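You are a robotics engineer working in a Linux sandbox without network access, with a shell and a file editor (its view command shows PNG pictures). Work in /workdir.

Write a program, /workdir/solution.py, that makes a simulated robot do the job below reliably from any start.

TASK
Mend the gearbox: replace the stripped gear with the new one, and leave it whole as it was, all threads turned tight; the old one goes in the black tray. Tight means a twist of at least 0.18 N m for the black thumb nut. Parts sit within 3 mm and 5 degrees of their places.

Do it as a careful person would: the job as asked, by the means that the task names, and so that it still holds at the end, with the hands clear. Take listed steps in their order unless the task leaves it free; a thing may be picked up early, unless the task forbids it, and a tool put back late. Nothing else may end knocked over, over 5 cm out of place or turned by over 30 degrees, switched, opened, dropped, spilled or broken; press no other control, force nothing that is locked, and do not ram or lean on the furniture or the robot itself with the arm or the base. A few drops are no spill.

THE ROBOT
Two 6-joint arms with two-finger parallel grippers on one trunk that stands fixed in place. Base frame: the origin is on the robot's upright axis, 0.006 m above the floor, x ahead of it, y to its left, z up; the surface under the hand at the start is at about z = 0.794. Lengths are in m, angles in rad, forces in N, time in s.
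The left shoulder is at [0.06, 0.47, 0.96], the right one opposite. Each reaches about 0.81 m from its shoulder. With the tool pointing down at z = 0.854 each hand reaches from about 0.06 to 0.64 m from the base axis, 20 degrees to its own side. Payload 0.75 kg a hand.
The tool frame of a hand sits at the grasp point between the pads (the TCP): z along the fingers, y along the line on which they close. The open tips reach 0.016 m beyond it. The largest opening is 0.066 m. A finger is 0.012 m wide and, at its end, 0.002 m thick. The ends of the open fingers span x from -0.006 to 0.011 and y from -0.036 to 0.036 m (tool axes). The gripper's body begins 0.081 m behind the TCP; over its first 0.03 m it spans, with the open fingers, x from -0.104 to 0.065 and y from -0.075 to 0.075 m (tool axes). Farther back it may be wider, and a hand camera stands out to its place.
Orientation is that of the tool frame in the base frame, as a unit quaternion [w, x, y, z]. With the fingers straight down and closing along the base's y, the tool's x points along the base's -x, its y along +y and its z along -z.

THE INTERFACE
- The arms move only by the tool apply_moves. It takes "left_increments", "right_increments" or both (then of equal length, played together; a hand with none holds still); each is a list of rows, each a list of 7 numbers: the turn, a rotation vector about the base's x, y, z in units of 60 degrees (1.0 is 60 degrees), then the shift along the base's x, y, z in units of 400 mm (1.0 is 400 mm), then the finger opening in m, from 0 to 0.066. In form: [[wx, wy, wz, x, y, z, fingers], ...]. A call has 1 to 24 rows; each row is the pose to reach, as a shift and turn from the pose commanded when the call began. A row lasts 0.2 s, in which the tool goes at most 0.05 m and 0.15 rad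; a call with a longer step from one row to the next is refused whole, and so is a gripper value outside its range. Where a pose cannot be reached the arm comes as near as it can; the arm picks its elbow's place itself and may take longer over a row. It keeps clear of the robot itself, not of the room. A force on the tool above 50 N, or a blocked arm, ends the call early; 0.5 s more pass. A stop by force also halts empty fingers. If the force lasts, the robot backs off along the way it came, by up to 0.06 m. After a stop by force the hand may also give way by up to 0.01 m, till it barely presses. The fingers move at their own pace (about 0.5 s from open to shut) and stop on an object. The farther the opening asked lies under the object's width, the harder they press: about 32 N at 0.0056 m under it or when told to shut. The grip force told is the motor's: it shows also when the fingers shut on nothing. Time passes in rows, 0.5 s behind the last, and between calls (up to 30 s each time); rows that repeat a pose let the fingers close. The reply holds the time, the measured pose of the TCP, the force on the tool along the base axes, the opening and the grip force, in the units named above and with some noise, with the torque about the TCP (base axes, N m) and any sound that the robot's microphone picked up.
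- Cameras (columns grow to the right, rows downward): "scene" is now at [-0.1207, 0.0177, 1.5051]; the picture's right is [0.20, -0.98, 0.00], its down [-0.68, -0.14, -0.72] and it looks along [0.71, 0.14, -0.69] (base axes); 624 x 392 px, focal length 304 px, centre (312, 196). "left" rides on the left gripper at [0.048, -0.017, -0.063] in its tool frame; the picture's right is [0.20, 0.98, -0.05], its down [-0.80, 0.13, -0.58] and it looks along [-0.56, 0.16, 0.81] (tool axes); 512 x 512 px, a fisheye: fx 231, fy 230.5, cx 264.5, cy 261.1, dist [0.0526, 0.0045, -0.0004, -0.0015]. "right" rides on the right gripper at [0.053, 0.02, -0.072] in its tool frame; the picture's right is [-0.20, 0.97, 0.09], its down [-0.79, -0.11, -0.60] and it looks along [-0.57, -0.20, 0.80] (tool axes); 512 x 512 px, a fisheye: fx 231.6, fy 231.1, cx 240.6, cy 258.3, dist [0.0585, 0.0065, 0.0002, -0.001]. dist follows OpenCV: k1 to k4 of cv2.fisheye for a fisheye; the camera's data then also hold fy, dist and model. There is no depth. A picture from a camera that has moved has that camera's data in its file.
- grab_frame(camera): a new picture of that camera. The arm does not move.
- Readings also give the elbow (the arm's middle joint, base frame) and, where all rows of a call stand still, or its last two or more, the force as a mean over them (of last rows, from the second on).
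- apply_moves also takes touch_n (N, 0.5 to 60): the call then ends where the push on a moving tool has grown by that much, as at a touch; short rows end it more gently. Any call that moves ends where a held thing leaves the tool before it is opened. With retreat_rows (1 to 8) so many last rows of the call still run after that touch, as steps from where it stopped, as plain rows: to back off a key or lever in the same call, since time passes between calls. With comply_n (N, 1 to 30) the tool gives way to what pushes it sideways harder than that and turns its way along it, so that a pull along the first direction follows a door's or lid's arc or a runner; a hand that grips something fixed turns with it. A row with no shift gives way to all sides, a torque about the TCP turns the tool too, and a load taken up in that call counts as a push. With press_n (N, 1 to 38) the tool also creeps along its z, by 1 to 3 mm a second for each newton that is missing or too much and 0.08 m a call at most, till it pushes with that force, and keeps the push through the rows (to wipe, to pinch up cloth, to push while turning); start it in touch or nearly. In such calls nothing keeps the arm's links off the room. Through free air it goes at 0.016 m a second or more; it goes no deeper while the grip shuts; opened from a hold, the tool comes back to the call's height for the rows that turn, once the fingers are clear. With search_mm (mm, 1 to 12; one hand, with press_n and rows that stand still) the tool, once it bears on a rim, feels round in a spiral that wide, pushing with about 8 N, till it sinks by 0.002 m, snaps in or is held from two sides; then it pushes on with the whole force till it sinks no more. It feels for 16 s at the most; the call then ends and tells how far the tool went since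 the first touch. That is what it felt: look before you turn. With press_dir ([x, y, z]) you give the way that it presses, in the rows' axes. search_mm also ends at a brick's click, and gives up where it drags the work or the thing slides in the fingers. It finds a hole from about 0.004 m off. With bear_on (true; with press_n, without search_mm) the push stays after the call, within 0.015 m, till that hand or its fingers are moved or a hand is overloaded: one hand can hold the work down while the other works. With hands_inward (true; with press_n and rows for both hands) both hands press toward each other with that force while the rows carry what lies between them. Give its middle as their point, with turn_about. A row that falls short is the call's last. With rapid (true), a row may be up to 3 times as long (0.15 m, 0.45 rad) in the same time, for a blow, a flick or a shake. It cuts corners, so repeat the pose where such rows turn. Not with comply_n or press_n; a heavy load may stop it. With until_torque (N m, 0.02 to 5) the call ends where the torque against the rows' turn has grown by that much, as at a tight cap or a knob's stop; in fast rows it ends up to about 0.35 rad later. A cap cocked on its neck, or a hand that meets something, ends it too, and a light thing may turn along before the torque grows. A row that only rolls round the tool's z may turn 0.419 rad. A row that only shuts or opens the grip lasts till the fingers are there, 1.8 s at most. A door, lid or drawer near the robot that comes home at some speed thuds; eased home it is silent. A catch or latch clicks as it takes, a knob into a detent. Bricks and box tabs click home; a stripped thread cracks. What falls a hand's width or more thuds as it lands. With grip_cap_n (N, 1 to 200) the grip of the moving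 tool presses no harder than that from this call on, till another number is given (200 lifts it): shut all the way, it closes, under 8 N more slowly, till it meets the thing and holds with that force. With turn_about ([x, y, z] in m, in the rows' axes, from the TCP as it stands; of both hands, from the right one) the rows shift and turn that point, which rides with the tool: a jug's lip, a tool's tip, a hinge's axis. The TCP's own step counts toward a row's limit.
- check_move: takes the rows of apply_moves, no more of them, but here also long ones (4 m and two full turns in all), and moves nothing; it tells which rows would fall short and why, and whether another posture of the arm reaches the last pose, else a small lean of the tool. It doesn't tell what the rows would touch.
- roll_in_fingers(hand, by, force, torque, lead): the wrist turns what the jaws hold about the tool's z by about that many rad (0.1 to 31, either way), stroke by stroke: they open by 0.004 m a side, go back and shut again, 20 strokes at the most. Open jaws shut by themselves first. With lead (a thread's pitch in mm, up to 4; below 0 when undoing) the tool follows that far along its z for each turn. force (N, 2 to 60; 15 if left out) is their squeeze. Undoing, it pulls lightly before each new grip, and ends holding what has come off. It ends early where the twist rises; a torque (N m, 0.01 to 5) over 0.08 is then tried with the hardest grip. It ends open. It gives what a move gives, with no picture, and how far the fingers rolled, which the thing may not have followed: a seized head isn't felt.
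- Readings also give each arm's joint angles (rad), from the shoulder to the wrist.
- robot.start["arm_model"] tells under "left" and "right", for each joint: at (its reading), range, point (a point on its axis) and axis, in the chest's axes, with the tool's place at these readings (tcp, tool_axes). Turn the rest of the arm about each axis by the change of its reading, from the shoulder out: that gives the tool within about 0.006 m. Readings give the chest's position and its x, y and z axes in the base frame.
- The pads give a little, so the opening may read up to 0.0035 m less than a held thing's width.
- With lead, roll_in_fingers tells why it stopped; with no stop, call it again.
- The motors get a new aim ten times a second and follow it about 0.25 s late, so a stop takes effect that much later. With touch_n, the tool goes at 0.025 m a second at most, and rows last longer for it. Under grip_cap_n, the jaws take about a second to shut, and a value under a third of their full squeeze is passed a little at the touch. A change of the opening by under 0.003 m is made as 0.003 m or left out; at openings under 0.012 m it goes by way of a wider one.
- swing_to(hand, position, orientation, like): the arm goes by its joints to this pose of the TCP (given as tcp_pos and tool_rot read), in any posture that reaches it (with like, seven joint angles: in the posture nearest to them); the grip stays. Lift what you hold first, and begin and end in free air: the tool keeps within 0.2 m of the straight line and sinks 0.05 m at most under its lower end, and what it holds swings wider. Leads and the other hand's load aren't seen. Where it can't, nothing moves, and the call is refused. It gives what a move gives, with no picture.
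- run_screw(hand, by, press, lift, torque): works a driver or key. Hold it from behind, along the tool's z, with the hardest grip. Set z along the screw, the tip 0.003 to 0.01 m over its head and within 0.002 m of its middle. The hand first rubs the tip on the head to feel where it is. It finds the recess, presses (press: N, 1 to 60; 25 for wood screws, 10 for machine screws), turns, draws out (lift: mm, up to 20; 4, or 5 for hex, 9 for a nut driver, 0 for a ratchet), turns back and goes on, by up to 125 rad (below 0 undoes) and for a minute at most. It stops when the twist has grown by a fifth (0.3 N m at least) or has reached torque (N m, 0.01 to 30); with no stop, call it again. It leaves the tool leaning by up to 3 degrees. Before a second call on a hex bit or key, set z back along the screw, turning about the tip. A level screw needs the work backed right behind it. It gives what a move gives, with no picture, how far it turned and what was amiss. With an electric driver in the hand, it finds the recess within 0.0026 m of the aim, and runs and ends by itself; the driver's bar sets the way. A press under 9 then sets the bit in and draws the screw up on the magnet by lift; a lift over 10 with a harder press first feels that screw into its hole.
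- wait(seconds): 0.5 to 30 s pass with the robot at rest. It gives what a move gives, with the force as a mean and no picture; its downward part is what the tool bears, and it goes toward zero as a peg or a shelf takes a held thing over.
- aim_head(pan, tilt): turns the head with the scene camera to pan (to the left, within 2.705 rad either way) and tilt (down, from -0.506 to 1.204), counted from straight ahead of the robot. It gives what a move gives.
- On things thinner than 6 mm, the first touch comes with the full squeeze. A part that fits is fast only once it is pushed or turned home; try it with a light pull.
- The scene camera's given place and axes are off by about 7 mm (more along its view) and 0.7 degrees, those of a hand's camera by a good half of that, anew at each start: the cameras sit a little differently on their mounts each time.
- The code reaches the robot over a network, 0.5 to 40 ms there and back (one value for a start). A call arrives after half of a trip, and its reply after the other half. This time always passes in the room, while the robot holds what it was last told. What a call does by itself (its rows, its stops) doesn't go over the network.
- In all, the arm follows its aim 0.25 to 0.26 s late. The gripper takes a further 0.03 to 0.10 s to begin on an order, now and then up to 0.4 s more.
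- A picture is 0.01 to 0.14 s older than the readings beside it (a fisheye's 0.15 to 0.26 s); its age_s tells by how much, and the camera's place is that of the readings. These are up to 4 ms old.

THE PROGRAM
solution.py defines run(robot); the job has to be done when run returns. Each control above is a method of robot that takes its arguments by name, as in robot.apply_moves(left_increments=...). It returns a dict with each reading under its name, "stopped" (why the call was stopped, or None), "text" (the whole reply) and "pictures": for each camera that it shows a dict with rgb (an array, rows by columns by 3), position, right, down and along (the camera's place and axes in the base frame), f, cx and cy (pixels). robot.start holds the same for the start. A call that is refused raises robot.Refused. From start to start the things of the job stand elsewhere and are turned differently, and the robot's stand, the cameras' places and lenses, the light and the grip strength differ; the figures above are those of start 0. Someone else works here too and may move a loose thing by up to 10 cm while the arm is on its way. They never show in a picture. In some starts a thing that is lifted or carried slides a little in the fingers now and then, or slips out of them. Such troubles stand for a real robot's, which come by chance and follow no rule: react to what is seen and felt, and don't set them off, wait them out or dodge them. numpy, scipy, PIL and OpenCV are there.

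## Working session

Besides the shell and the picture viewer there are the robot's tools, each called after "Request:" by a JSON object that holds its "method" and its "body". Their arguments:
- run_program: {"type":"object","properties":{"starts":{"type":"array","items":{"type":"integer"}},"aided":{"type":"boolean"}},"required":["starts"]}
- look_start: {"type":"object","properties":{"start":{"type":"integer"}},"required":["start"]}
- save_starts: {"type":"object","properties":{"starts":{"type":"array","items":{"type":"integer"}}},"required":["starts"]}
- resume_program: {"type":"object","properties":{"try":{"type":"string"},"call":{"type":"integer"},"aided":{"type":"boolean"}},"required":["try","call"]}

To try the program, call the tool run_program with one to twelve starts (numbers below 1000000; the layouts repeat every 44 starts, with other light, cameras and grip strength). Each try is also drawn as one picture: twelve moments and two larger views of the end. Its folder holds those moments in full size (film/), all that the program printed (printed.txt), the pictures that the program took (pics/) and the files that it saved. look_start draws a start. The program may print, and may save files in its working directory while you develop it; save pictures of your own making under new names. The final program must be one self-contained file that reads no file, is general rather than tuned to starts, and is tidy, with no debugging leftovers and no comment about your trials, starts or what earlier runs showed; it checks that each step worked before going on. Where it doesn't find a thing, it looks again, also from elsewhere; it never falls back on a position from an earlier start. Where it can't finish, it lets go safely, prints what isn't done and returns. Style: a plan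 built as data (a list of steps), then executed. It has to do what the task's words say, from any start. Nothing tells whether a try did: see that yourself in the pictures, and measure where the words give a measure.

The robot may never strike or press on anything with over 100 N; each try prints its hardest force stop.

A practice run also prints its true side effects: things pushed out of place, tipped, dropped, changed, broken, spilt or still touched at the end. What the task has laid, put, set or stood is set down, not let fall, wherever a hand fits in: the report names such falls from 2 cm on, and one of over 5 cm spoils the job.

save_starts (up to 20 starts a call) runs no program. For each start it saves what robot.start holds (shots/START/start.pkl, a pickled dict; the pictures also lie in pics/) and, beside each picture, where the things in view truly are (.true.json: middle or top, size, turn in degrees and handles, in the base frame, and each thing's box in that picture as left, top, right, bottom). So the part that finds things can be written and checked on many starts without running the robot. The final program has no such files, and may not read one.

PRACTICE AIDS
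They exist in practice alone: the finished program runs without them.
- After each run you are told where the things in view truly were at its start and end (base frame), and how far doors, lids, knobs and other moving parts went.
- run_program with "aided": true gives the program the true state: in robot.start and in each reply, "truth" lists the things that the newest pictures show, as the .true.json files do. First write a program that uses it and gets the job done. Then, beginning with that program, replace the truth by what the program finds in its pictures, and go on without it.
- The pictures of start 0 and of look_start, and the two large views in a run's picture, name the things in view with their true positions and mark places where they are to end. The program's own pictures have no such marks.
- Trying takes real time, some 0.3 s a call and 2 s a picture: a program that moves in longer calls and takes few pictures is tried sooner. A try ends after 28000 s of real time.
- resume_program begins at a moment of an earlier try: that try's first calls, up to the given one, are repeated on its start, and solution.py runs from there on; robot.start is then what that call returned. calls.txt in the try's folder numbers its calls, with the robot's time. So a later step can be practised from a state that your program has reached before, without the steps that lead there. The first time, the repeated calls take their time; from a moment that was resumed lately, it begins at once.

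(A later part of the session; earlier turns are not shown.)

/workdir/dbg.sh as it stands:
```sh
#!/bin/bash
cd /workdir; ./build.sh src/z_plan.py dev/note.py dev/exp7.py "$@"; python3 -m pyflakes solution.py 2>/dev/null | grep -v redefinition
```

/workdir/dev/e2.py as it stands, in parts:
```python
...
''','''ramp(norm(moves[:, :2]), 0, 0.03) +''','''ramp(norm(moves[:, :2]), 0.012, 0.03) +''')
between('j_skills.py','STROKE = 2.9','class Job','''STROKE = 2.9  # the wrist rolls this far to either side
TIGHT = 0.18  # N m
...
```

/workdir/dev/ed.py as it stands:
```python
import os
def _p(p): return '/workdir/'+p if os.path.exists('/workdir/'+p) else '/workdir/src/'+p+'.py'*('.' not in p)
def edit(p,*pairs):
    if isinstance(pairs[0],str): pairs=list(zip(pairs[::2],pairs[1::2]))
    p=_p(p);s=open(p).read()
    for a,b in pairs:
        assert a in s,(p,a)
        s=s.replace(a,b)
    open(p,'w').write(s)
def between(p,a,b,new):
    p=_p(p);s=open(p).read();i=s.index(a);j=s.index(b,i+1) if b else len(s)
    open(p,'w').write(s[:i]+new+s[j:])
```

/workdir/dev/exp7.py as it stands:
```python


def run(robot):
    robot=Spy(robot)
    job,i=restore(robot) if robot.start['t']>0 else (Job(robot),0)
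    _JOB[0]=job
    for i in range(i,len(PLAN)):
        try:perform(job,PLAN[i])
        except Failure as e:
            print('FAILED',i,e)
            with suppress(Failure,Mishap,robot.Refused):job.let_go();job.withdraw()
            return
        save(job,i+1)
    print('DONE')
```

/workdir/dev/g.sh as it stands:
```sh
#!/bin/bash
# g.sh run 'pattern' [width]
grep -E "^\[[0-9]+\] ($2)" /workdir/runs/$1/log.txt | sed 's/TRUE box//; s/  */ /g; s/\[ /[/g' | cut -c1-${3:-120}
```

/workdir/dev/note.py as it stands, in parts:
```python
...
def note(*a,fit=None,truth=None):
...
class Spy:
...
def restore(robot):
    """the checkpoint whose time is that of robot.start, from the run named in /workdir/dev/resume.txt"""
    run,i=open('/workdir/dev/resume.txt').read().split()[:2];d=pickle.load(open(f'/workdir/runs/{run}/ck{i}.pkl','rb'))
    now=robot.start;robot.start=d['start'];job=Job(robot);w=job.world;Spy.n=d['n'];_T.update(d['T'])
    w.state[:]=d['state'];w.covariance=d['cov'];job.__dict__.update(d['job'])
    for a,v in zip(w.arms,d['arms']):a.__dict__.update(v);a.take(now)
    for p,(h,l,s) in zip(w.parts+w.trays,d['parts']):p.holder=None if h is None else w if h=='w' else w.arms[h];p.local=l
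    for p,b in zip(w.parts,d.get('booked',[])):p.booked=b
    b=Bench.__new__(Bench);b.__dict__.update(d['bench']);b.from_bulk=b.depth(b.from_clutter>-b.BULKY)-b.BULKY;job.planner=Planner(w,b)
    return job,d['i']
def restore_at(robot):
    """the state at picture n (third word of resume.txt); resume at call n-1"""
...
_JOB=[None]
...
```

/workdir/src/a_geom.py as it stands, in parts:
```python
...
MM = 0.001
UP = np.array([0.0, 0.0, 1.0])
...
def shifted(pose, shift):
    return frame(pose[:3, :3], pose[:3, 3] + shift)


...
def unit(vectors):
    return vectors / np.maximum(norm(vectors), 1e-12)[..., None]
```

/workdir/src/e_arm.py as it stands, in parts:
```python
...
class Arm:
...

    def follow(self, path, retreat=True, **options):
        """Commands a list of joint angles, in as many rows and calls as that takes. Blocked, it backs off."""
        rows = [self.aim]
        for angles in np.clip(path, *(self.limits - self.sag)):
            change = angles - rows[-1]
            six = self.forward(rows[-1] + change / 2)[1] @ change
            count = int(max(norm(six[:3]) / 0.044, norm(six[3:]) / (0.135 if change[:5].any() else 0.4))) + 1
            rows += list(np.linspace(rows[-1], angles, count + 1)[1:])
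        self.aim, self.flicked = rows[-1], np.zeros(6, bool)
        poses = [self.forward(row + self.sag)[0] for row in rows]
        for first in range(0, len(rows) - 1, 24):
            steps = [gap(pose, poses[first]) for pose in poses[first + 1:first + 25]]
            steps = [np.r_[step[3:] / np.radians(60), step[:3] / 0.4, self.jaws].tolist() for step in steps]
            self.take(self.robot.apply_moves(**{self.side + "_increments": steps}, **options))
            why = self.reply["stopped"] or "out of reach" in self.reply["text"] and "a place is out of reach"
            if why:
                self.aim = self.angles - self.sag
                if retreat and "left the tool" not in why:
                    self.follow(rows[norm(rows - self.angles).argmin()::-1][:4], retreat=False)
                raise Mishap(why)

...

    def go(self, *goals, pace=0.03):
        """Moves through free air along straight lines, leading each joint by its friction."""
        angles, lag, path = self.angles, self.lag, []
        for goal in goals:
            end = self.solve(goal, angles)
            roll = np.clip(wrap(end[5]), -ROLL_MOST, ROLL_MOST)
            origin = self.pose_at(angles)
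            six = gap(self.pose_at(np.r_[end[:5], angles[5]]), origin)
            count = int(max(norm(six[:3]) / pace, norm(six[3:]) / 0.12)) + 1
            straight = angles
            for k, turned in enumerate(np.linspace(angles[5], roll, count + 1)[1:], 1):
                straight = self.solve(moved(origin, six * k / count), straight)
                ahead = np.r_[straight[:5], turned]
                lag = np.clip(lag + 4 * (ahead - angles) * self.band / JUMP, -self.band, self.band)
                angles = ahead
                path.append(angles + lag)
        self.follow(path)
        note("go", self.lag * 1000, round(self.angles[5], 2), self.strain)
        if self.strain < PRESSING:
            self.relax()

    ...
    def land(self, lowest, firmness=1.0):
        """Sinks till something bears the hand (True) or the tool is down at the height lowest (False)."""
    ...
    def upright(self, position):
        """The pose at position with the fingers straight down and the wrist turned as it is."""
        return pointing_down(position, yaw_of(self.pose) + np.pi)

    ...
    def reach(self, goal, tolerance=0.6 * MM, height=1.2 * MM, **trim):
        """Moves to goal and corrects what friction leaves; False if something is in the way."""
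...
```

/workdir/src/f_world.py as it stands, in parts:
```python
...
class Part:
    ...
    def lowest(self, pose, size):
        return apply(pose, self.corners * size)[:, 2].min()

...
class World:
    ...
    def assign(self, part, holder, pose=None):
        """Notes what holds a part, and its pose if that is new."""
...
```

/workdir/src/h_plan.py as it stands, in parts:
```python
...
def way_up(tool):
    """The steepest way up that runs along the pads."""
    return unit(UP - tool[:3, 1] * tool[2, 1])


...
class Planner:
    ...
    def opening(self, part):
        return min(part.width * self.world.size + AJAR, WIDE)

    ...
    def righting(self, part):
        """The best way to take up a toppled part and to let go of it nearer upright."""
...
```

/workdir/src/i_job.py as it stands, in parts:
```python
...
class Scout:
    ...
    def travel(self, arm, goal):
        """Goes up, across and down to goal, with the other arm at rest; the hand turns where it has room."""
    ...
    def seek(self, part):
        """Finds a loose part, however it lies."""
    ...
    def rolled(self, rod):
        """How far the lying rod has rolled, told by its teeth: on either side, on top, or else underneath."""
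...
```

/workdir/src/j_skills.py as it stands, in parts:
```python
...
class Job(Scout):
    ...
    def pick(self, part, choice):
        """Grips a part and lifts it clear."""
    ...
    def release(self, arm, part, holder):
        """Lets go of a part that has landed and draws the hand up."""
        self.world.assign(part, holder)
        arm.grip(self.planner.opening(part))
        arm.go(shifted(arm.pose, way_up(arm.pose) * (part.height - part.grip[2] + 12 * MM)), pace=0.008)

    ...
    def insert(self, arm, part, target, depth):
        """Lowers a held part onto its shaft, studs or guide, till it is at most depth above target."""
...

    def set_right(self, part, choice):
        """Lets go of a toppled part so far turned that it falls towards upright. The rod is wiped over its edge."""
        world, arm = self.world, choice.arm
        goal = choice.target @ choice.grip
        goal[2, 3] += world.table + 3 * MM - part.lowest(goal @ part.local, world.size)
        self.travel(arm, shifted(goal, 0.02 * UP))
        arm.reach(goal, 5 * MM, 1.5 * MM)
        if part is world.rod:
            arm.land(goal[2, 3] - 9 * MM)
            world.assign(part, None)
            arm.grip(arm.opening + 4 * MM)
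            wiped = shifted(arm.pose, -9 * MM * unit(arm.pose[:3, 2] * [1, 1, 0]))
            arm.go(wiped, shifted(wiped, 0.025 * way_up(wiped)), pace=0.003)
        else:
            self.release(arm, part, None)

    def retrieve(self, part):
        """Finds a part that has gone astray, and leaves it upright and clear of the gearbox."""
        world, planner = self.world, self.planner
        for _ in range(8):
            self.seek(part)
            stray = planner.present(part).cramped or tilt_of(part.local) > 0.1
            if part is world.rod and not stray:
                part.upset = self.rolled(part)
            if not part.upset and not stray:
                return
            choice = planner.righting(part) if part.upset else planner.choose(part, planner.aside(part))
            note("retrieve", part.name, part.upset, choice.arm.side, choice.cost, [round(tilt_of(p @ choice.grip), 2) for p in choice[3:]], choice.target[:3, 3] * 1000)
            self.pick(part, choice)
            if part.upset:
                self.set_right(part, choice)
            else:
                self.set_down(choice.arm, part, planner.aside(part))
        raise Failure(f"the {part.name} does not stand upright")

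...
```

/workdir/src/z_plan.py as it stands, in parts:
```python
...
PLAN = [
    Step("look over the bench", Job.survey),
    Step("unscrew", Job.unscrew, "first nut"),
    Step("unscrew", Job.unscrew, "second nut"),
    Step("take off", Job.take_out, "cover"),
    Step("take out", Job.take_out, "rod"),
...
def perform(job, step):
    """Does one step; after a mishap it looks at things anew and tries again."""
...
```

```bash
cd /workdir && cat > /tmp/e3.py <<'EOF'
import sys; sys.path.insert(0,'/workdir/dev')
from ed import *
edit('e_arm','''    def follow(self, path, retreat=True, **options):
        """Commands a list of joint angles, in as many rows and calls as that takes. Blocked, it backs off."""
''','''    def follow(self, path, retreat=True, shut_rows=0, **options):
        """Commands a list of joint angles, in as many rows and calls as that takes. Blocked, it backs off."""
''','''            steps = [np.r_[step[3:] / np.radians(60), step[:3] / 0.4, self.jaws].tolist() for step in steps]
''','''            steps = [np.r_[step[3:] / np.radians(60), step[:3] / 0.4, self.jaws * (row >= shut_rows)].tolist()
                     for row, step in enumerate(steps, first)]
''','def go(self, *goals, pace=0.03):','def go(self, *goals, pace=0.03, **options):','''        self.follow(path)
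        note("go"''','''        self.follow(path, **options)
        note("go"''')
between('j_skills','    def set_right(','    def retrieve(','''    def set_right(self, part, choice):
        """Lets go of a toppled part so far turned that it falls towards upright.

        The rod is let go of while its edge is drawn over the table, so that it trips over that edge.
        """
        world, arm = self.world, choice.arm
        goal = choice.target @ choice.grip
        goal[2, 3] += world.table + 3 * MM - part.lowest(goal @ part.local, world.size)
        run_up = 0.02 * unit(goal[:3, 2] * [1, 1, 0]) * (part is world.rod)
        self.travel(arm, shifted(goal, run_up + 0.02 * UP))
        arm.reach(shifted(goal, run_up), 5 * MM, 1.5 * MM)
        if part is world.rod:
            arm.land(goal[2, 3] - 6 * MM)
            world.assign(part, None)
            arm.jaws, end = self.planner.opening(part), shifted(arm.pose, -2 * run_up)
            arm.go(end, shifted(end, 0.025 * way_up(end)), pace=0.014, shut_rows=1)
        else:
            self.release(arm, part, None)

''')
EOF
python3 /tmp/e3.py; cat > dev/exp11.py <<'EOF'


def run(robot):
    robot=Spy(robot);job,i=restore_at(robot);_JOB[0]=job;w=job.world;rod=w.rod
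    job.seek(rod)
    for k in range(6):
        rod.upset=-1.57;c=job.planner.righting(rod);job.pick(rod,c);job.set_right(rod,c);job.seek(rod)
        t=_T['orange pusher rod'];note('PEEK',job.rolled(rod),t['centre'],t['tilt'],t['yaw'])
    job.retrieve(rod);note('PEEK',_T['orange pusher rod']['tilt'])
    perform(job,PLAN[9])
EOF
./dbg.sh dev/exp11.py; python3 -c "import solution"
```

```text
(no output)
```

Request:
{"method": "resume_program", "body": {"try": "030_start169", "call": 653, "aided": true}}

```text
start 169: the program ran to its end; ended at 1849 s after 712 calls; force stops 0; side effects: the hand isn't clear of pusher rod; picture: runs/033_start169/film.png
truly, at the start (base frame, m): gearbox middle [0.374, 0.032, 0.823], turned -111.0 degrees; blue gear middle [0.392, 0.064, 0.816], turned -111.0 degrees; new gear middle [0.381, 0.276, 0.807], turned 78.0 degrees; green gear middle [0.373, 0.014, 0.83], turned -111.0 degrees; orange pusher rod middle [0.346, -0.014, 0.833], turned -111.0 degrees; red gearbox cover middle [0.374, 0.032, 0.842], turned -111.0 degrees; black thumb nut middle [0.379, 0.095, 0.851], turned 47.0 degrees; black thumb nut middle [0.37, -0.028, 0.851], turned -162.0 degrees; stripped gear middle [0.383, 0.039, 0.823], turned -111.0 degrees; black tray top [0.448, -0.15, 0.798], turned -65.0 degrees; black tray middle [0.448, -0.15, 0.806], turned -65.0 degrees; white spares tray middle [0.394, 0.251, 0.799], turned -91.0 degrees; gearbox leaflet middle [0.402, 0.573, 0.927], turned -89.0 degrees; dart magazine middle [0.688, -0.128, 0.808], turned -96.0 degrees; yellow pack main plug middle [0.671, 0.335, 0.802], turned 70.0 degrees; charge current dial middle [0.715, 0.17, 0.83], turned to 87.5 degrees (shut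 0.0, open 250.0)
truly, at the end (base frame, m): gearbox middle [0.368, 0.027, 0.823], turned -106.0 degrees; blue gear middle [0.383, 0.06, 0.816], turned -106.0 degrees; new gear middle [0.375, 0.035, 0.823], turned -133.0 degrees; green gear middle [0.369, 0.009, 0.83], turned -103.0 degrees; orange pusher rod middle [0.343, -0.024, 0.833], turned -105.0 degrees; red gearbox cover middle [0.333, -0.263, 0.797], turned -90.0 degrees; black thumb nut middle [0.434, 0.153, 0.801], turned -27.0 degrees; black thumb nut middle [0.323, -0.123, 0.801], turned -128.0 degrees; stripped gear middle [0.446, -0.154, 0.807], turned -140.0 degrees; black tray top [0.448, -0.15, 0.798], turned -65.0 degrees; black tray middle [0.448, -0.15, 0.806], turned -65.0 degrees; white spares tray middle [0.399, 0.249, 0.799], turned -91.0 degrees; dart magazine middle [0.688, -0.128, 0.808], turned -96.0 degrees; gearbox leaflet middle [0.402, 0.573, 0.927], turned -89.0 degrees; magazine follower middle [0.734, -0.133, 0.808], slid to -0.0 (shut 0.0, open 0.062); upper feed lip middle [0.749, -0.134, 0.816], turned to -0.0 degrees (shut 0.0, open 10.0)
truly, parts that move: charge current dial turns from 0 (shut) to 250 (open) degrees: 87.5 at the start, 87.5 to 87.5 on the way, 87.5 at the end; left flywheel turns from 0 (shut) to 360 (open) degrees: 0 at the start, 0 to 0 on the way, 0 at the end; right flywheel turns from 0 (shut) to 360 (open) degrees: 0 at the start, 0 to 0 on the way, 0 at the end; upper feed lip turns from 0 (shut) to 10 (open) degrees: -0 at the start, -0 to -0 on the way, -0 at the end; rev button slides from 0 (shut) to 2 (open) mm: -0 at the start, -0 to -0 on the way, -0 at the end; magazine follower slides from 0 (shut) to 62 (open) mm: -0 at the start, -0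 to -0 on the way, -0 at the end
```

```bash
cd /workdir/dev && ./g.sh 033_start169 'PEEK|ripple|down|seen|seated' 90
```

```text
[735] ripple [3.8 0.1 0.2] [0.7 0.4 0.2]
[735] PEEK 0 [0.457, -0.245, 0.8] 0 29.0
[794] ripple [3.6 0.2 0.4] [0.5 0.3 0.3]
[794] PEEK 0 [0.451, -0.236, 0.8] 0 34.0
[854] ripple [3.4 0.1 0.3] [0.5 0.3 0.2]
[854] PEEK 0 [0.457, -0.24, 0.8] 0 33.0
[913] ripple [3.2 0.1 0.2] [0.5 0.3 0.2]
[913] PEEK 0 [0.453, -0.236, 0.8] 0 32.0
[970] ripple [3.5 0.2 0.4] [0.5 0.3 0.3]
[970] PEEK 0 [0.455, -0.237, 0.8] 0 33.0
[1031] ripple [1.2 0.3 1.7] [0.6 0.3 2.3]
[1031] PEEK 1.57 [0.459, -0.249, 0.799] 90 31.0
[1063] ripple [0.8 0.5 2.4] [0.5 0.5 2.5]
[1121] ripple [0.6 0.3 1.8] [0.5 1.2 1.6]
[1180] ripple [0.6 0.6 2.5] [0.5 1.5 2.4]
[1238] ripple [0.5 0.5 2.3] [0.7 2.1 2.4]
[1295] ripple [1.7 0.3 0.3] [2.3 0.5 0.5]
[1295] PEEK 0
[1330] down 0 0.48 [0.9 1.6 -0.7 9.1 -9. -3.3]
[1333] down 0.014 -1.18 [0.3 2.3 0.9 11.8 -10.6 -2.8]
[1335] seen -0.7 [0. 2.9 1.1 -22.3 -6.2 4.1]
[1354] down 0 -0.0995 [-0.1 1.7 -0.2 12.1 -2.5 -5.6]
[1358] down 0.014 -1.56 [0.2 1.8 1.2 14.7 -4.6 -7.9]
[1360] seen -1.14 [0.5 2.2 1.4 -10.9 7.3 -6.6]
[1365] seated rod [2.7 0.1 -0.7 -3.6 1.7 7.1]
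```

```bash
cd /workdir && wc -l src/*.py && cat dbg.sh
```

```text
   101 src/a_geom.py
    44 src/b_view.py
   258 src/c_fit.py
    57 src/d_models.py
   293 src/e_arm.py
   343 src/f_world.py
    56 src/g_bench.py
   205 src/h_plan.py
   240 src/i_job.py
   562 src/j_skills.py
    56 src/z_plan.py
  2215 total
#!/bin/bash
cd /workdir; ./build.sh src/z_plan.py dev/note.py dev/exp7.py "$@"; python3 -m pyflakes solution.py 2>/dev/null | grep -v redefinition
```

```bash
cd /workdir && cat src/j_skills.py
```

```text
# ---------------------------------------------------------------- the work

STROKE = 2.9  # the wrist rolls this far to either side
TIGHT = 0.18  # N m
FRICTION, LOOSE, FIRM = 0.03, 0.125, 0.36  # twists as read: of the wrist alone, at most of a loose nut, and ample
SEATED = 1.8 * MM  # how far above its seat a held part may seem to be
EMPTY = 2.5 * MM  # jaws that shut farther hold nothing


class Job(Scout):
    """The skills that the plan's steps use."""

    weight = 4.0  # the push on a nut that keeps the gearbox from turning along; it grows if need be

    def raised_by(self, part):
        """How far a part is above its seat."""
        return (self.world.pose(part) - self.world.seat(part))[2, 3]

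    def check_grip(self, arm, part):
        if abs(arm.opening + 1.2 * MM - part.width * self.world.size) > 3 * MM:
            raise Mishap(f"the fingers do not hold the {part.name}")

    def check_hold(self, arm, part, play=PLAY):
        """Sees how a part sits in the fingers."""
        self.check_grip(arm, part)
        local = part.local
        side = np.sign(local[1, 1])
        part.local = frame(rot(np.cross(local[:3, 1], (0, side, 0))) @ local[:3, :3], local[:3, 3] * [1, 0, 1])
        shot = arm.snap()
        if self.refine(arm, shot, part, PIVOTING if part is self.world.rod else HELD) < FAIR:
            raise Mishap(f"the {part.name} has shifted in the fingers")
        self.tracked = self.world.track(arm, shot, play)
        note("hold", arm.opening, part.local[:3, 3] * 1000, rotvec(DOWN @ part.local[:3, :3]) * 1000, self.tracked, truth=self.world)

    # ------------------------------------------------------------ taking and putting

    def sight(self, arm, part):
        """Sees just where a part lies or sits."""
        shot, last = self.look(arm), part.local
        if part.holder is self.world:
            seen = self.tracked and self.refine(arm, shot, part, part.slack or THREADED) > FAIR
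        else:
            seen = self.glimpse(arm, shot, part)
        change = gap(part.local, last)
        if not seen or norm(change[:3]) > 0.02 or abs(change[5]) > 0.6:
            raise Mishap(f"the {part.name} is not where it was")

    def grasp(self, part, choice):
        """Brings the fingers down round a part, looking as they go, and shuts them."""
        world, arm = self.world, choice.arm
        world.assign(part, part.holder, choice.source)
        top = (part.half[1] + 5 * MM if part.upset else part.height - part.grip[2]) * world.size
        length = 0 if part.round else 0.03

        def goal(height):
            tool = world.pose(part) @ choice.grip
            return shifted(tool, way_up(tool) * height)

        arm.jaws = self.planner.opening(part)
        self.travel(arm, goal(top + 0.03))
        self.sight(arm, part)
        thin = part is world.cover and part.holder is None and apply(part.local, part.grip)[2] < world.table + 3 * MM
        for _ in range(2):
            for _ in range(3):
                arm.reach(goal(top + 5 * MM), 1.5 * MM, 3 * MM, length=length)
                self.sight(arm, part)
                if norm(gap(goal(top), arm.pose)[:2]) < 4 * MM:
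                    break
            if thin or arm.reach(goal(0), MM, length=length) or gap(goal(0), arm.pose)[2] > -3 * MM:
                break
            arm.jaws = min(arm.jaws + 8 * MM, WIDE)  # a finger has come down on it
        if thin:
            arm.trim(goal(top), 0.7 * MM, length=length)
            arm.land(goal(-4 * MM)[2, 3])
        arm.grip(0, pressing=thin)

    def pick(self, part, choice):
        """Grips a part and lifts it clear."""
        world, arm = self.world, choice.arm
        seated = part.holder is world
        self.grasp(part, choice)
        world.assign(part, arm)
        world.loosen(SLIDE * seated)
        self.check_hold(arm, part, STRAIN)
        tips = [[(x, side * arm.opening / 2, TIP) for x in (-MM, 8.7 * MM)] for side in (1, -1)]
        bite = part.height * world.size - apply(inv(part.local), tips)[..., 2].min(1).max()
        note("bite", part.name, bite * 1000)
        if bite < 1.5 * MM and not part.upset:
            raise Mishap(f"the fingers have too little of the {part.name}")
        low = arm.pose
        arm.go(shifted(low, UP * (part.free * world.size * seated + 8 * MM)), pace=0.004)
        world.loosen(SLIDE * seated)
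        self.check_hold(arm, part)
        if seated and not self.tracked:
            arm.go(low, pace=0.004)
            raise Mishap(f"the gearbox moved with the {part.name}")

    def release(self, arm, part, holder):
        """Lets go of a part that has landed and draws the hand up."""
        self.world.assign(part, holder)
        arm.grip(self.planner.opening(part))
        arm.go(shifted(arm.pose, way_up(arm.pose) * (part.height - part.grip[2] + 12 * MM)), pace=0.008)

    def lower(self, arm, part, target, clearance=2 * MM):
        """Lowers a held part to the table at target and lets go of it there."""
        goal = target @ inv(part.local)
        self.travel(arm, shifted(goal, 0.03 * UP))
        arm.go(shifted(goal, clearance * UP), pace=0.008)
        if not arm.land(goal[2, 3] - 0.015):
            raise Mishap(f"nothing bears the {part.name}")
        note("landed", gap(goal, arm.pose) * 1000)
        self.release(arm, part, None)
        part.local, part.booked = level((*part.local[:2, 3], target[2, 3]), yaw_of(part.local)), None

    def stand(self, arm, part, stands):
        """The best of the stands for a part as the arm holds it."""
        return self.planner.best(arm, stands, inv(part.local), self.planner.opening(part))[1]

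    def set_down(self, arm, part, stands):
        """Puts a held part down on one of the stands."""
        self.lower(arm, part, self.stand(arm, part, stands), 4 * MM)
        self.sight(arm, part)

    def insert(self, arm, part, target, depth):
        """Lowers a held part onto its shaft, studs or guide, till it is at most depth above target."""
        world = self.world
        target = inv(world.box) @ target
        mouth, length = part.free * world.size, 0 if part.round else 0.7 * part.half[0]
        firmness = 1.0 if part in (world.rod, *world.nuts) else 1.5

        def goal(height):
            return shifted(world.box @ target, UP * height) @ inv(part.local)

        def see(play):
            self.check_hold(arm, part, play)
            if not self.tracked:
                raise Mishap("the gearbox is not where it was")

        see(PLAY)
        for _ in range(3):
            arm.reach(goal(mouth + 5 * MM), 1.5 * MM, 2.5 * MM, point=part.local[:3, 3], length=length)
            see(PLAY)
            arm.trim(goal(0.55 * mouth if part is world.rod else mouth), 0.6 * MM, part.local[:3, 3], length)
            for width in (0, 0.014, 0.02, 0.026):
                if width:
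                    arm.wiggle(width, 1.5 * width * (not part.round))
                if not arm.land(goal(min(mouth, self.raised_by(part)) - 3 * MM)[2, 3], firmness):
                    if self.raised_by(part) > 8 * MM:
                        arm.go(goal(4 * MM), pace=0.004)
                    arm.land(goal(-4 * MM)[2, 3], firmness)
                note("down", width, self.raised_by(part) * 1000, gap(goal(0), arm.pose) * 1000)
                if self.raised_by(part) < depth and (width or part is not world.rod):  # its guide has low walls
                    break
            world.loosen()
            see(STRAIN)
            note("seen", self.raised_by(part) * 1000, gap(goal(0), arm.pose) * 1000)
            if self.raised_by(part) < depth and norm(gap(goal(0), arm.pose)[:2]) < 2.5 * MM:
                return
            arm.go(shifted(arm.pose, UP * (mouth + 5 * MM - self.raised_by(part))), pace=0.004)
        raise Mishap(f"the {part.name} does not go into its seat")

    def fetch(self, part, place):
        """Takes up a part with an arm that reaches its place; by way of the table if none reaches both."""
        planner = self.planner
        for _ in range(4):
            stands = place(part)
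            choice = planner.choose(part, stands)
            note("choice", part.name, choice.arm.side, choice.cost, rotvec(choice.grip[:3, :3] @ DOWN), choice.target[:3, 3] * 1000)
            relay = None
            if choice.cost > AWKWARD:
                stands = planner.aside(part, taker=self.world.nearest(stands.poses[0, :3, 3]))
                relay = planner.choose(part, stands)
                note("relay", part.name, relay.arm.side, relay.cost, rotvec(relay.grip[:3, :3] @ DOWN), relay.target[:3, 3] * 1000)
            if relay is None or relay.cost > choice.cost - 4 or norm((relay.target - relay.source)[:3, 3]) < 0.03:
                self.pick(part, choice)
                return choice.arm
            self.pick(part, relay)
            self.set_down(relay.arm, part, stands)
        raise Failure(f"no arm can take the {part.name} to its place")

    def take_out(self, part):
        """Lifts a part out of the gearbox and lays it aside."""
        if part.holder is self.world:
            stands = self.planner.aside(part)
            choice = self.planner.choose(part, stands)
            note("choice", part.name, choice.arm.side, choice.cost, rotvec(choice.grip[:3, :3] @ DOWN), choice.target[:3, 3] * 1000)
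            self.pick(part, choice)
            self.set_down(choice.arm, part, stands)

    def discard(self, part):
        """Sets a part down in the black tray."""
        tray = self.world.bin
        arm = self.fetch(part, self.planner.tray)
        self.travel(arm, self.raised(self.stand(arm, part, self.planner.tray(part)) @ inv(part.local)))
        if not self.glimpse(arm, arm.snap(), tray):
            self.seek_tray(tray, arm)
        self.set_down(arm, part, self.planner.tray(part))
        if outside(apply(inv(tray.local), part.local[:3, 3]), tray.half) > -0.018:
            raise Mishap(f"the {part.name} is not in the {tray.name}")

    def check_seat(self, arm, part, height=2 * MM):
        """Sees that a part that was let go of sits in its seat, at most this far above it."""
        world, part.local = self.world, part.seat.copy()
        world.loosen()
        if self.refine(arm, self.look(arm), part, np.maximum(part.slack or 0, THREADED)) < GOOD:
            raise Mishap(f"the {part.name} is not to be seen in its seat")
        miss = gap(part.local, part.seat)
        note("seated", part.name, miss * 1000)
        miss[0] *= 0.25 if part is world.rod else 1  # it can still be slid along
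        if not self.tracked or norm(miss[:3]) > 2.5 * MM or miss[2] > height or norm(miss[3:]) > 0.07:
            raise Mishap(f"the {part.name} does not sit well")

    def put_in(self, part):
        """Puts a part into its seat in the gearbox."""
        if part is self.world.cover and self.world.rod.holder is not self.world:
            self.align(self.world.rod)
        arm = self.fetch(part, self.planner.seat)
        target = self.stand(arm, part, self.planner.seat(part))
        self.travel(arm, shifted(target, UP * (part.free + 0.025)) @ inv(part.local))
        self.insert(arm, part, target, SEATED)
        self.release(arm, part, self.world)
        self.check_seat(arm, part)

    def align(self, rod):
        """Slides the rod along its guide, by its outer end, till it is in its place."""
        world = self.world
        if rod.holder is not world:
            if world.cover.holder is world:
                raise Mishap(f"the {rod.name} is not in its guide")
            self.put_in(rod)
        arm = self.view(apply(world.seat(rod), (0.02, 0, 0)), 0.13)[0]

        def short():
            return world.box[:3, 0] * (rod.seat - rod.local)[0, 3] * world.size

        for _ in range(5):
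            self.sight(arm, rod)
            note("align", rod.local[:3, 3] * 1000)
            if norm(short()) < 1.6 * MM:
                return
            choice = self.planner.choose(rod, self.planner.present(rod))
            arm = choice.arm
            self.grasp(rod, choice._replace(grip=shifted(choice.grip, (0.012, 0, 0))))
            self.check_grip(arm, rod)
            goal = shifted(arm.pose, short())
            world.assign(rod, arm)
            arm.reach(goal, 0.8 * MM, 3 * MM)
            self.release(arm, rod, world)
            self.check_seat(arm, rod)
        raise Mishap(f"the {rod.name} does not slide to its place")

    # ------------------------------------------------------------ the gearbox as a whole

    def drag(self, stands):
        """Grips the gearbox by its cover and slides it over the table to one of the stands."""
        world, case = self.world, self.world.case
        _, arm, grip, _, target = choice = self.planner.choose(case, stands)
        note("drag", arm.side, choice.cost, rotvec(grip[:3, :3] @ DOWN), gap(target, world.box) * 1000)
        arm.jaws = WIDE
        self.travel(arm, shifted(world.box @ grip, 0.04 * UP))
        for height in (0.014, 0):
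            self.look(arm)
            if not self.tracked:
                raise Mishap("the gearbox is not where it was")
            arm.reach(shifted(world.box @ grip, height * UP), 1.2 * MM, 2 * MM, length=0.03)
        arm.grip(0)
        self.check_grip(arm, case)
        grip, sag = inv(world.box) @ arm.pose, arm.sag
        for _ in range(30):
            miss = gap(target @ grip, arm.pose)
            left = max(norm(miss[:2]) / 0.009, abs(miss[5]) / 0.06)
            note("dragging", miss * 1000, (arm.sag - sag) * 1000)
            if left < 0.5 or abs(arm.sag - sag).max() > 0.3:
                break
            miss[[0, 1, 5]] /= max(left, 1)
            arm.go(moved(arm.pose, miss), pace=0.004)
            arm.relax()
        arm.ease(sag)
        arm.grip(WIDE)
        pose = arm.pose @ inv(grip)
        world.state[[0, 1, 3]] = *pose[:2, 3], yaw_of(pose)
        self.seek_box(arm)
        note("dragged", gap(target, world.box) * 1000, truth=world)

    def draw_near(self):
        """Slides the gearbox if the arms would be at full stretch over its nuts, or if it has turned far."""
        planner = self.planner
        for _ in range(2):
            stands, now = planner.slid(self.home, True), planner.stretch(self.world.box[None])[0]
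            askew = abs(gap(self.home, self.world.box)[5]) > 0.42
            if not askew and now < 4 + planner.stretch(stands.poses[[stands.costs.argmin()]])[0]:
                break
            self.drag(stands)

    def slide_home(self):
        """Slides the gearbox back to where it stood."""
        for _ in range(3):
            miss = gap(self.home, self.world.box)
            if norm(miss[:2]) < 0.03 and abs(miss[5]) < 0.3:
                return
            self.drag(self.planner.slid(self.home, False))
        raise Failure("the gearbox does not slide back")

    # ------------------------------------------------------------ nuts

    def watch(self, arm, nut, threaded=True):
        """How far a gripped nut stands above its seat, by a new picture."""
        world = self.world
        before = world.box  # note
        self.check_grip(arm, nut)
        world.loosen(pivot=world.seat(nut)[:3, 3])
        shot = arm.snap()
        if not world.track(arm, shot, STRAIN):
            raise Mishap(f"the gearbox moved with the {nut.name}")
        share, pose = self.on_seat(arm, shot, nut) if threaded else (0, None)
        if share > FAIR:
            world.assign(nut, arm, level(pose[:3, 3], yaw_of(arm.pose) + np.pi))
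        elif self.refine(arm, shot, nut, HELD) < FAIR:
            raise Mishap(f"the {nut.name} has shifted in the fingers")
        note("nut", round(self.raised_by(nut) * 1000, 2), share, nut.local[:3, 3] * 1000, self.leeway(arm, nut) * 1000, gap(world.box, before)[5])
        return self.raised_by(nut)

    def swung(self, arm, nut):
        """Whether the gearbox has turned along with a nut. If so, the hand bears down harder from now on."""
        before = self.world.box
        self.watch(arm, nut)
        swung = abs(gap(self.world.box, before)[5]) > 0.05
        self.weight = min(self.weight + 1.5 * swung, 7)
        return swung

    def leeway(self, arm, nut):
        """How far the fingertips are above the cover."""
        return (arm.pose - self.world.seat(nut))[2, 3] - TIP

    def seize(self, arm, nut, roll, force):
        """Grips a nut on its stud afresh, with the wrist rolled to this angle."""
        world = self.world
        place = world.seat(nut)[:3, 3] + UP * np.clip(self.raised_by(nut), 0, nut.free * world.size + MM)
        tcp = place + self.planner.grip(nut)[:3, 3]
        world.assign(nut, world, level(place))
        arm.grip(self.planner.opening(nut) + 4 * MM)
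        arm.go(shifted(arm.pose, 0.015 * UP), arm.upright(tcp + 0.016 * UP), pace=0.008)
        arm.roll(roll)
        if not arm.reach(arm.upright(tcp), MM):
            raise Mishap(f"the fingers do not get round the {nut.name}")
        arm.grip(0, force)
        world.assign(nut, arm, level(place, yaw_of(arm.pose) + np.pi))
        self.check_grip(arm, nut)

    def straddle(self, nut):
        """Brings open fingers down on both sides of a nut on its stud; gives the arm."""
        world, grip = self.world, self.planner.grip(nut)
        arm = self.world.nearest(world.seat(nut)[:3, 3])
        arm.jaws = self.planner.opening(nut)
        world.assign(nut, world, self.planner.best(arm, self.planner.present(nut), grip, arm.jaws)[1])
        self.travel(arm, shifted(world.pose(nut) @ grip, 0.03 * UP))
        self.sight(arm, nut)
        arm.go(shifted(world.pose(nut) @ grip, 2 * MM * UP), pace=0.012)
        return arm

    def crack(self, arm, nut):
        """Begins to undo a gripped nut in small steps; True if it then turns freely."""
        arm.push(self.weight - 3)
        for _ in range(4):
            arm.roll(arm.aim[5] + 0.17 * arm.undoing)
            twist = arm.twist
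            if self.swung(arm, nut):
                break
            note("crack", twist, arm.twist)
            if min(twist, arm.twist) > -LOOSE:
                arm.push(0)
                return True
        return False

    def tug(self, arm, nut):
        """Pulls lightly on a gripped nut; True if it comes off its stud."""
        low = self.raised_by(nut)
        for least in (1 * MM, 2 * MM, 3 * MM):
            arm.push(-1.5)
            height = self.watch(arm, nut, False)
            if height > min(low + 4 * MM, nut.free * self.world.size + 2.5 * MM):
                return True
            if height < low + least:
                break
        arm.push(1)
        return False

    def unscrew(self, nut):
        """Turns a nut off its stud and lays it aside."""
        world = self.world
        if nut.holder is not world:
            return
        self.draw_near()
        self.planner.book()
        arm = self.straddle(nut)
        loose = False
        for stroke in range(18):
            self.seize(arm, nut, -STROKE * arm.undoing, 15 if loose else SQUEEZE)
            loose = loose or self.crack(arm, nut)
            if not loose:
                continue
            arm.roll(STROKE * arm.undoing)
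            if (self.watch(arm, nut) > 3.5 * MM or stroke > 6) and self.tug(arm, nut):
                break
        else:
            raise Mishap(f"the {nut.name} does not come off")
        arm.grip(0)
        arm.go(shifted(arm.pose, 0.01 * UP), pace=0.005)
        self.check_hold(arm, nut)
        self.set_down(arm, nut, self.planner.aside(nut))

    def start_thread(self, nut):
        """Sets a nut on its stud and gives it a first turn; gives the arm."""
        world = self.world
        arm = self.fetch(nut, self.planner.seat)
        self.travel(arm, shifted(self.stand(arm, nut, self.planner.seat(nut)), 0.03 * UP) @ inv(nut.local))
        arm.roll(STROKE * arm.undoing)
        self.insert(arm, nut, level(world.seat(nut)[:3, 3], yaw_of(world.pose(nut))), nut.free * world.size + SEATED)
        if self.leeway(arm, nut) > 3 * MM:
            arm.push(0.5)
            arm.roll(-STROKE * arm.undoing)
        self.watch(arm, nut)
        return arm

    def wind(self, arm):
        """Turns a gripped nut on in steps; True if it resists before the wrist's range is used up."""
        arm.push(1)
        while arm.aim[5] * arm.undoing > 0.7 - ROLL_MOST:
            arm.roll(arm.aim[5] - 0.2 * arm.undoing)
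            if arm.twist > LOOSE:
                return True
        return False

    def tighten(self, arm, nut):
        """Bears down on a gripped nut and twists it till it is firm or the gearbox gives; gives the twist it stood."""
        self.watch(arm, nut)
        arm.push(self.weight)
        twists = []
        for step in range(1, 10):
            arm.roll(arm.aim[5] - 0.05 * arm.undoing)
            twists.append(arm.twist)
            mean = sum(twists[-3:]) / 3
            if mean > FIRM or step % 3 == 0 and (mean < LOOSE or self.swung(arm, nut)):
                break
        note("twist", self.weight, *twists, arm.opening)
        arm.roll(arm.angles[5])
        arm.push(1)
        return np.convolve(twists, np.ones(3) / 3).max() - FRICTION

    def screw_on(self, nut):
        """Screws a nut onto its stud till it has stood more than a tight twist in at least two grips."""
        world = self.world
        self.draw_near()
        fresh = nut.holder is not world
        arm = self.start_thread(nut) if fresh else self.straddle(nut)
        proof = twist = 0.0
        for stroke in range(18):
            briskly = fresh and stroke < 3 and self.raised_by(nut) > 2 * MM
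            self.seize(arm, nut, STROKE * arm.undoing, 18 if briskly else SQUEEZE)
            if briskly:
                arm.push(1)
                arm.roll(-STROKE * arm.undoing)
            elif twist > LOOSE or self.wind(arm):
                twist = self.tighten(arm, nut)
            if self.watch(arm, nut) < SEATED and self.leeway(arm, nut) > 1.5 * MM:
                proof += np.clip((twist - TIGHT) / 0.11, 0, 1)
            if proof > 1.5:
                break
        self.release(arm, nut, world)
        if self.raised_by(nut) > 4 * MM:
            self.unscrew(nut)
            raise Mishap(f"the thread of the {nut.name} has not taken")
        self.check_seat(arm, nut, 1.3 * MM)
        if proof <= 1.5:
            raise Mishap(f"the {nut.name} does not get tight")

    # ------------------------------------------------------------ after a mishap

    def let_go(self):
        """Frees the hands. A part that is still held stays where it has a support, or is laid aside."""
        world = self.world
        for arm in world.arms:
            arm.take(self.robot.wait(seconds=0.5))
            for part in [part for part in world.parts if part.holder is arm]:
                pose = world.pose(part)
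                reach = part.free * world.size + (MM if part in world.nuts else -2 * MM)
                borne = norm((pose - world.seat(part))[:2, 3]) < 6 * MM and self.raised_by(part) < reach
                note("letgo", part.name, arm.opening, borne, pose[:3, 3] * 1000)
                if arm.opening < EMPTY:
                    world.assign(part, world if borne else None)
                elif borne or part.lowest(pose, world.size) < world.table + 8 * MM:
                    self.release(arm, part, world if borne else None)
                else:
                    stands = self.planner.aside(part, DOWN @ part.local[:3, :3] if part.upset else None)
                    self.lower(arm, part, self.stand(arm, part, stands), 0.02)
            if not arm.jaws and arm.opening > EMPTY:
                arm.grip(min(arm.opening + AJAR, WIDE))
            self.rise(arm)
            arm.jaws = WIDE

    def set_right(self, part, choice):
        """Lets go of a toppled part so far turned that it falls towards upright.

        The rod is let go of while its edge is drawn over the table, so that it trips over that edge.
        """
        world, arm = self.world, choice.arm
        goal = choice.target @ choice.grip
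        goal[2, 3] += world.table + 3 * MM - part.lowest(goal @ part.local, world.size)
        run_up = 0.02 * unit(goal[:3, 2] * [1, 1, 0]) * (part is world.rod)
        self.travel(arm, shifted(goal, run_up + 0.02 * UP))
        arm.reach(shifted(goal, run_up), 5 * MM, 1.5 * MM)
        if part is world.rod:
            arm.land(goal[2, 3] - 6 * MM)
            world.assign(part, None)
            arm.jaws, end = self.planner.opening(part), shifted(arm.pose, -2 * run_up)
            arm.go(end, shifted(end, 0.025 * way_up(end)), pace=0.014, shut_rows=1)
        else:
            self.release(arm, part, None)

    def retrieve(self, part):
        """Finds a part that has gone astray, and leaves it upright and clear of the gearbox."""
        world, planner = self.world, self.planner
        for _ in range(8):
            self.seek(part)
            stray = planner.present(part).cramped or tilt_of(part.local) > 0.1
            if part is world.rod and not stray:
                part.upset = self.rolled(part)
            if not part.upset and not stray:
                return
            choice = planner.righting(part) if part.upset else planner.choose(part, planner.aside(part))
            note("retrieve", part.name, part.upset, choice.arm.side, choice.cost, [round(tilt_of(p @ choice.grip), 2) for p in choice[3:]], choice.target[:3, 3] * 1000)
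            self.pick(part, choice)
            if part.upset:
                self.set_right(part, choice)
            else:
                self.set_down(choice.arm, part, planner.aside(part))
        raise Failure(f"the {part.name} does not stand upright")

    def recover(self, parts):
        """Frees the hands and finds the gearbox and these parts again, and the rod, which lies loose in it."""
        world = self.world
        touched = any(world.room(apply(arm.pose, (0, 0, TIP)), world.parts + world.trays) < 0.01 for arm in world.arms)
        self.let_go()
        if self.home is None:
            return
        last = world.box
        arm, shot = self.seek_box()
        if not touched and norm((world.box - last)[:2, 3]) > 0.02:
            self.home = moved(self.home, gap(world.box, last))  # someone else has moved it
        exposed = world.rod.holder is world and world.cover.holder is not world and world.rod not in parts
        for part in parts + [world.rod] * exposed:
            share, pose = self.on_seat(arm, shot, part)
            note("on_seat", part.name, share)
            seen = share > (GOOD if part.holder is world else SURE)
            if seen and not (part is world.rod and (pose - world.seat(part))[2, 3] > 3 * MM):
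                world.assign(part, world, pose)
                part.upset = 0.0
            else:
                world.assign(part, None)
                self.retrieve(part)
                arm, shot = self.seek_box()
```

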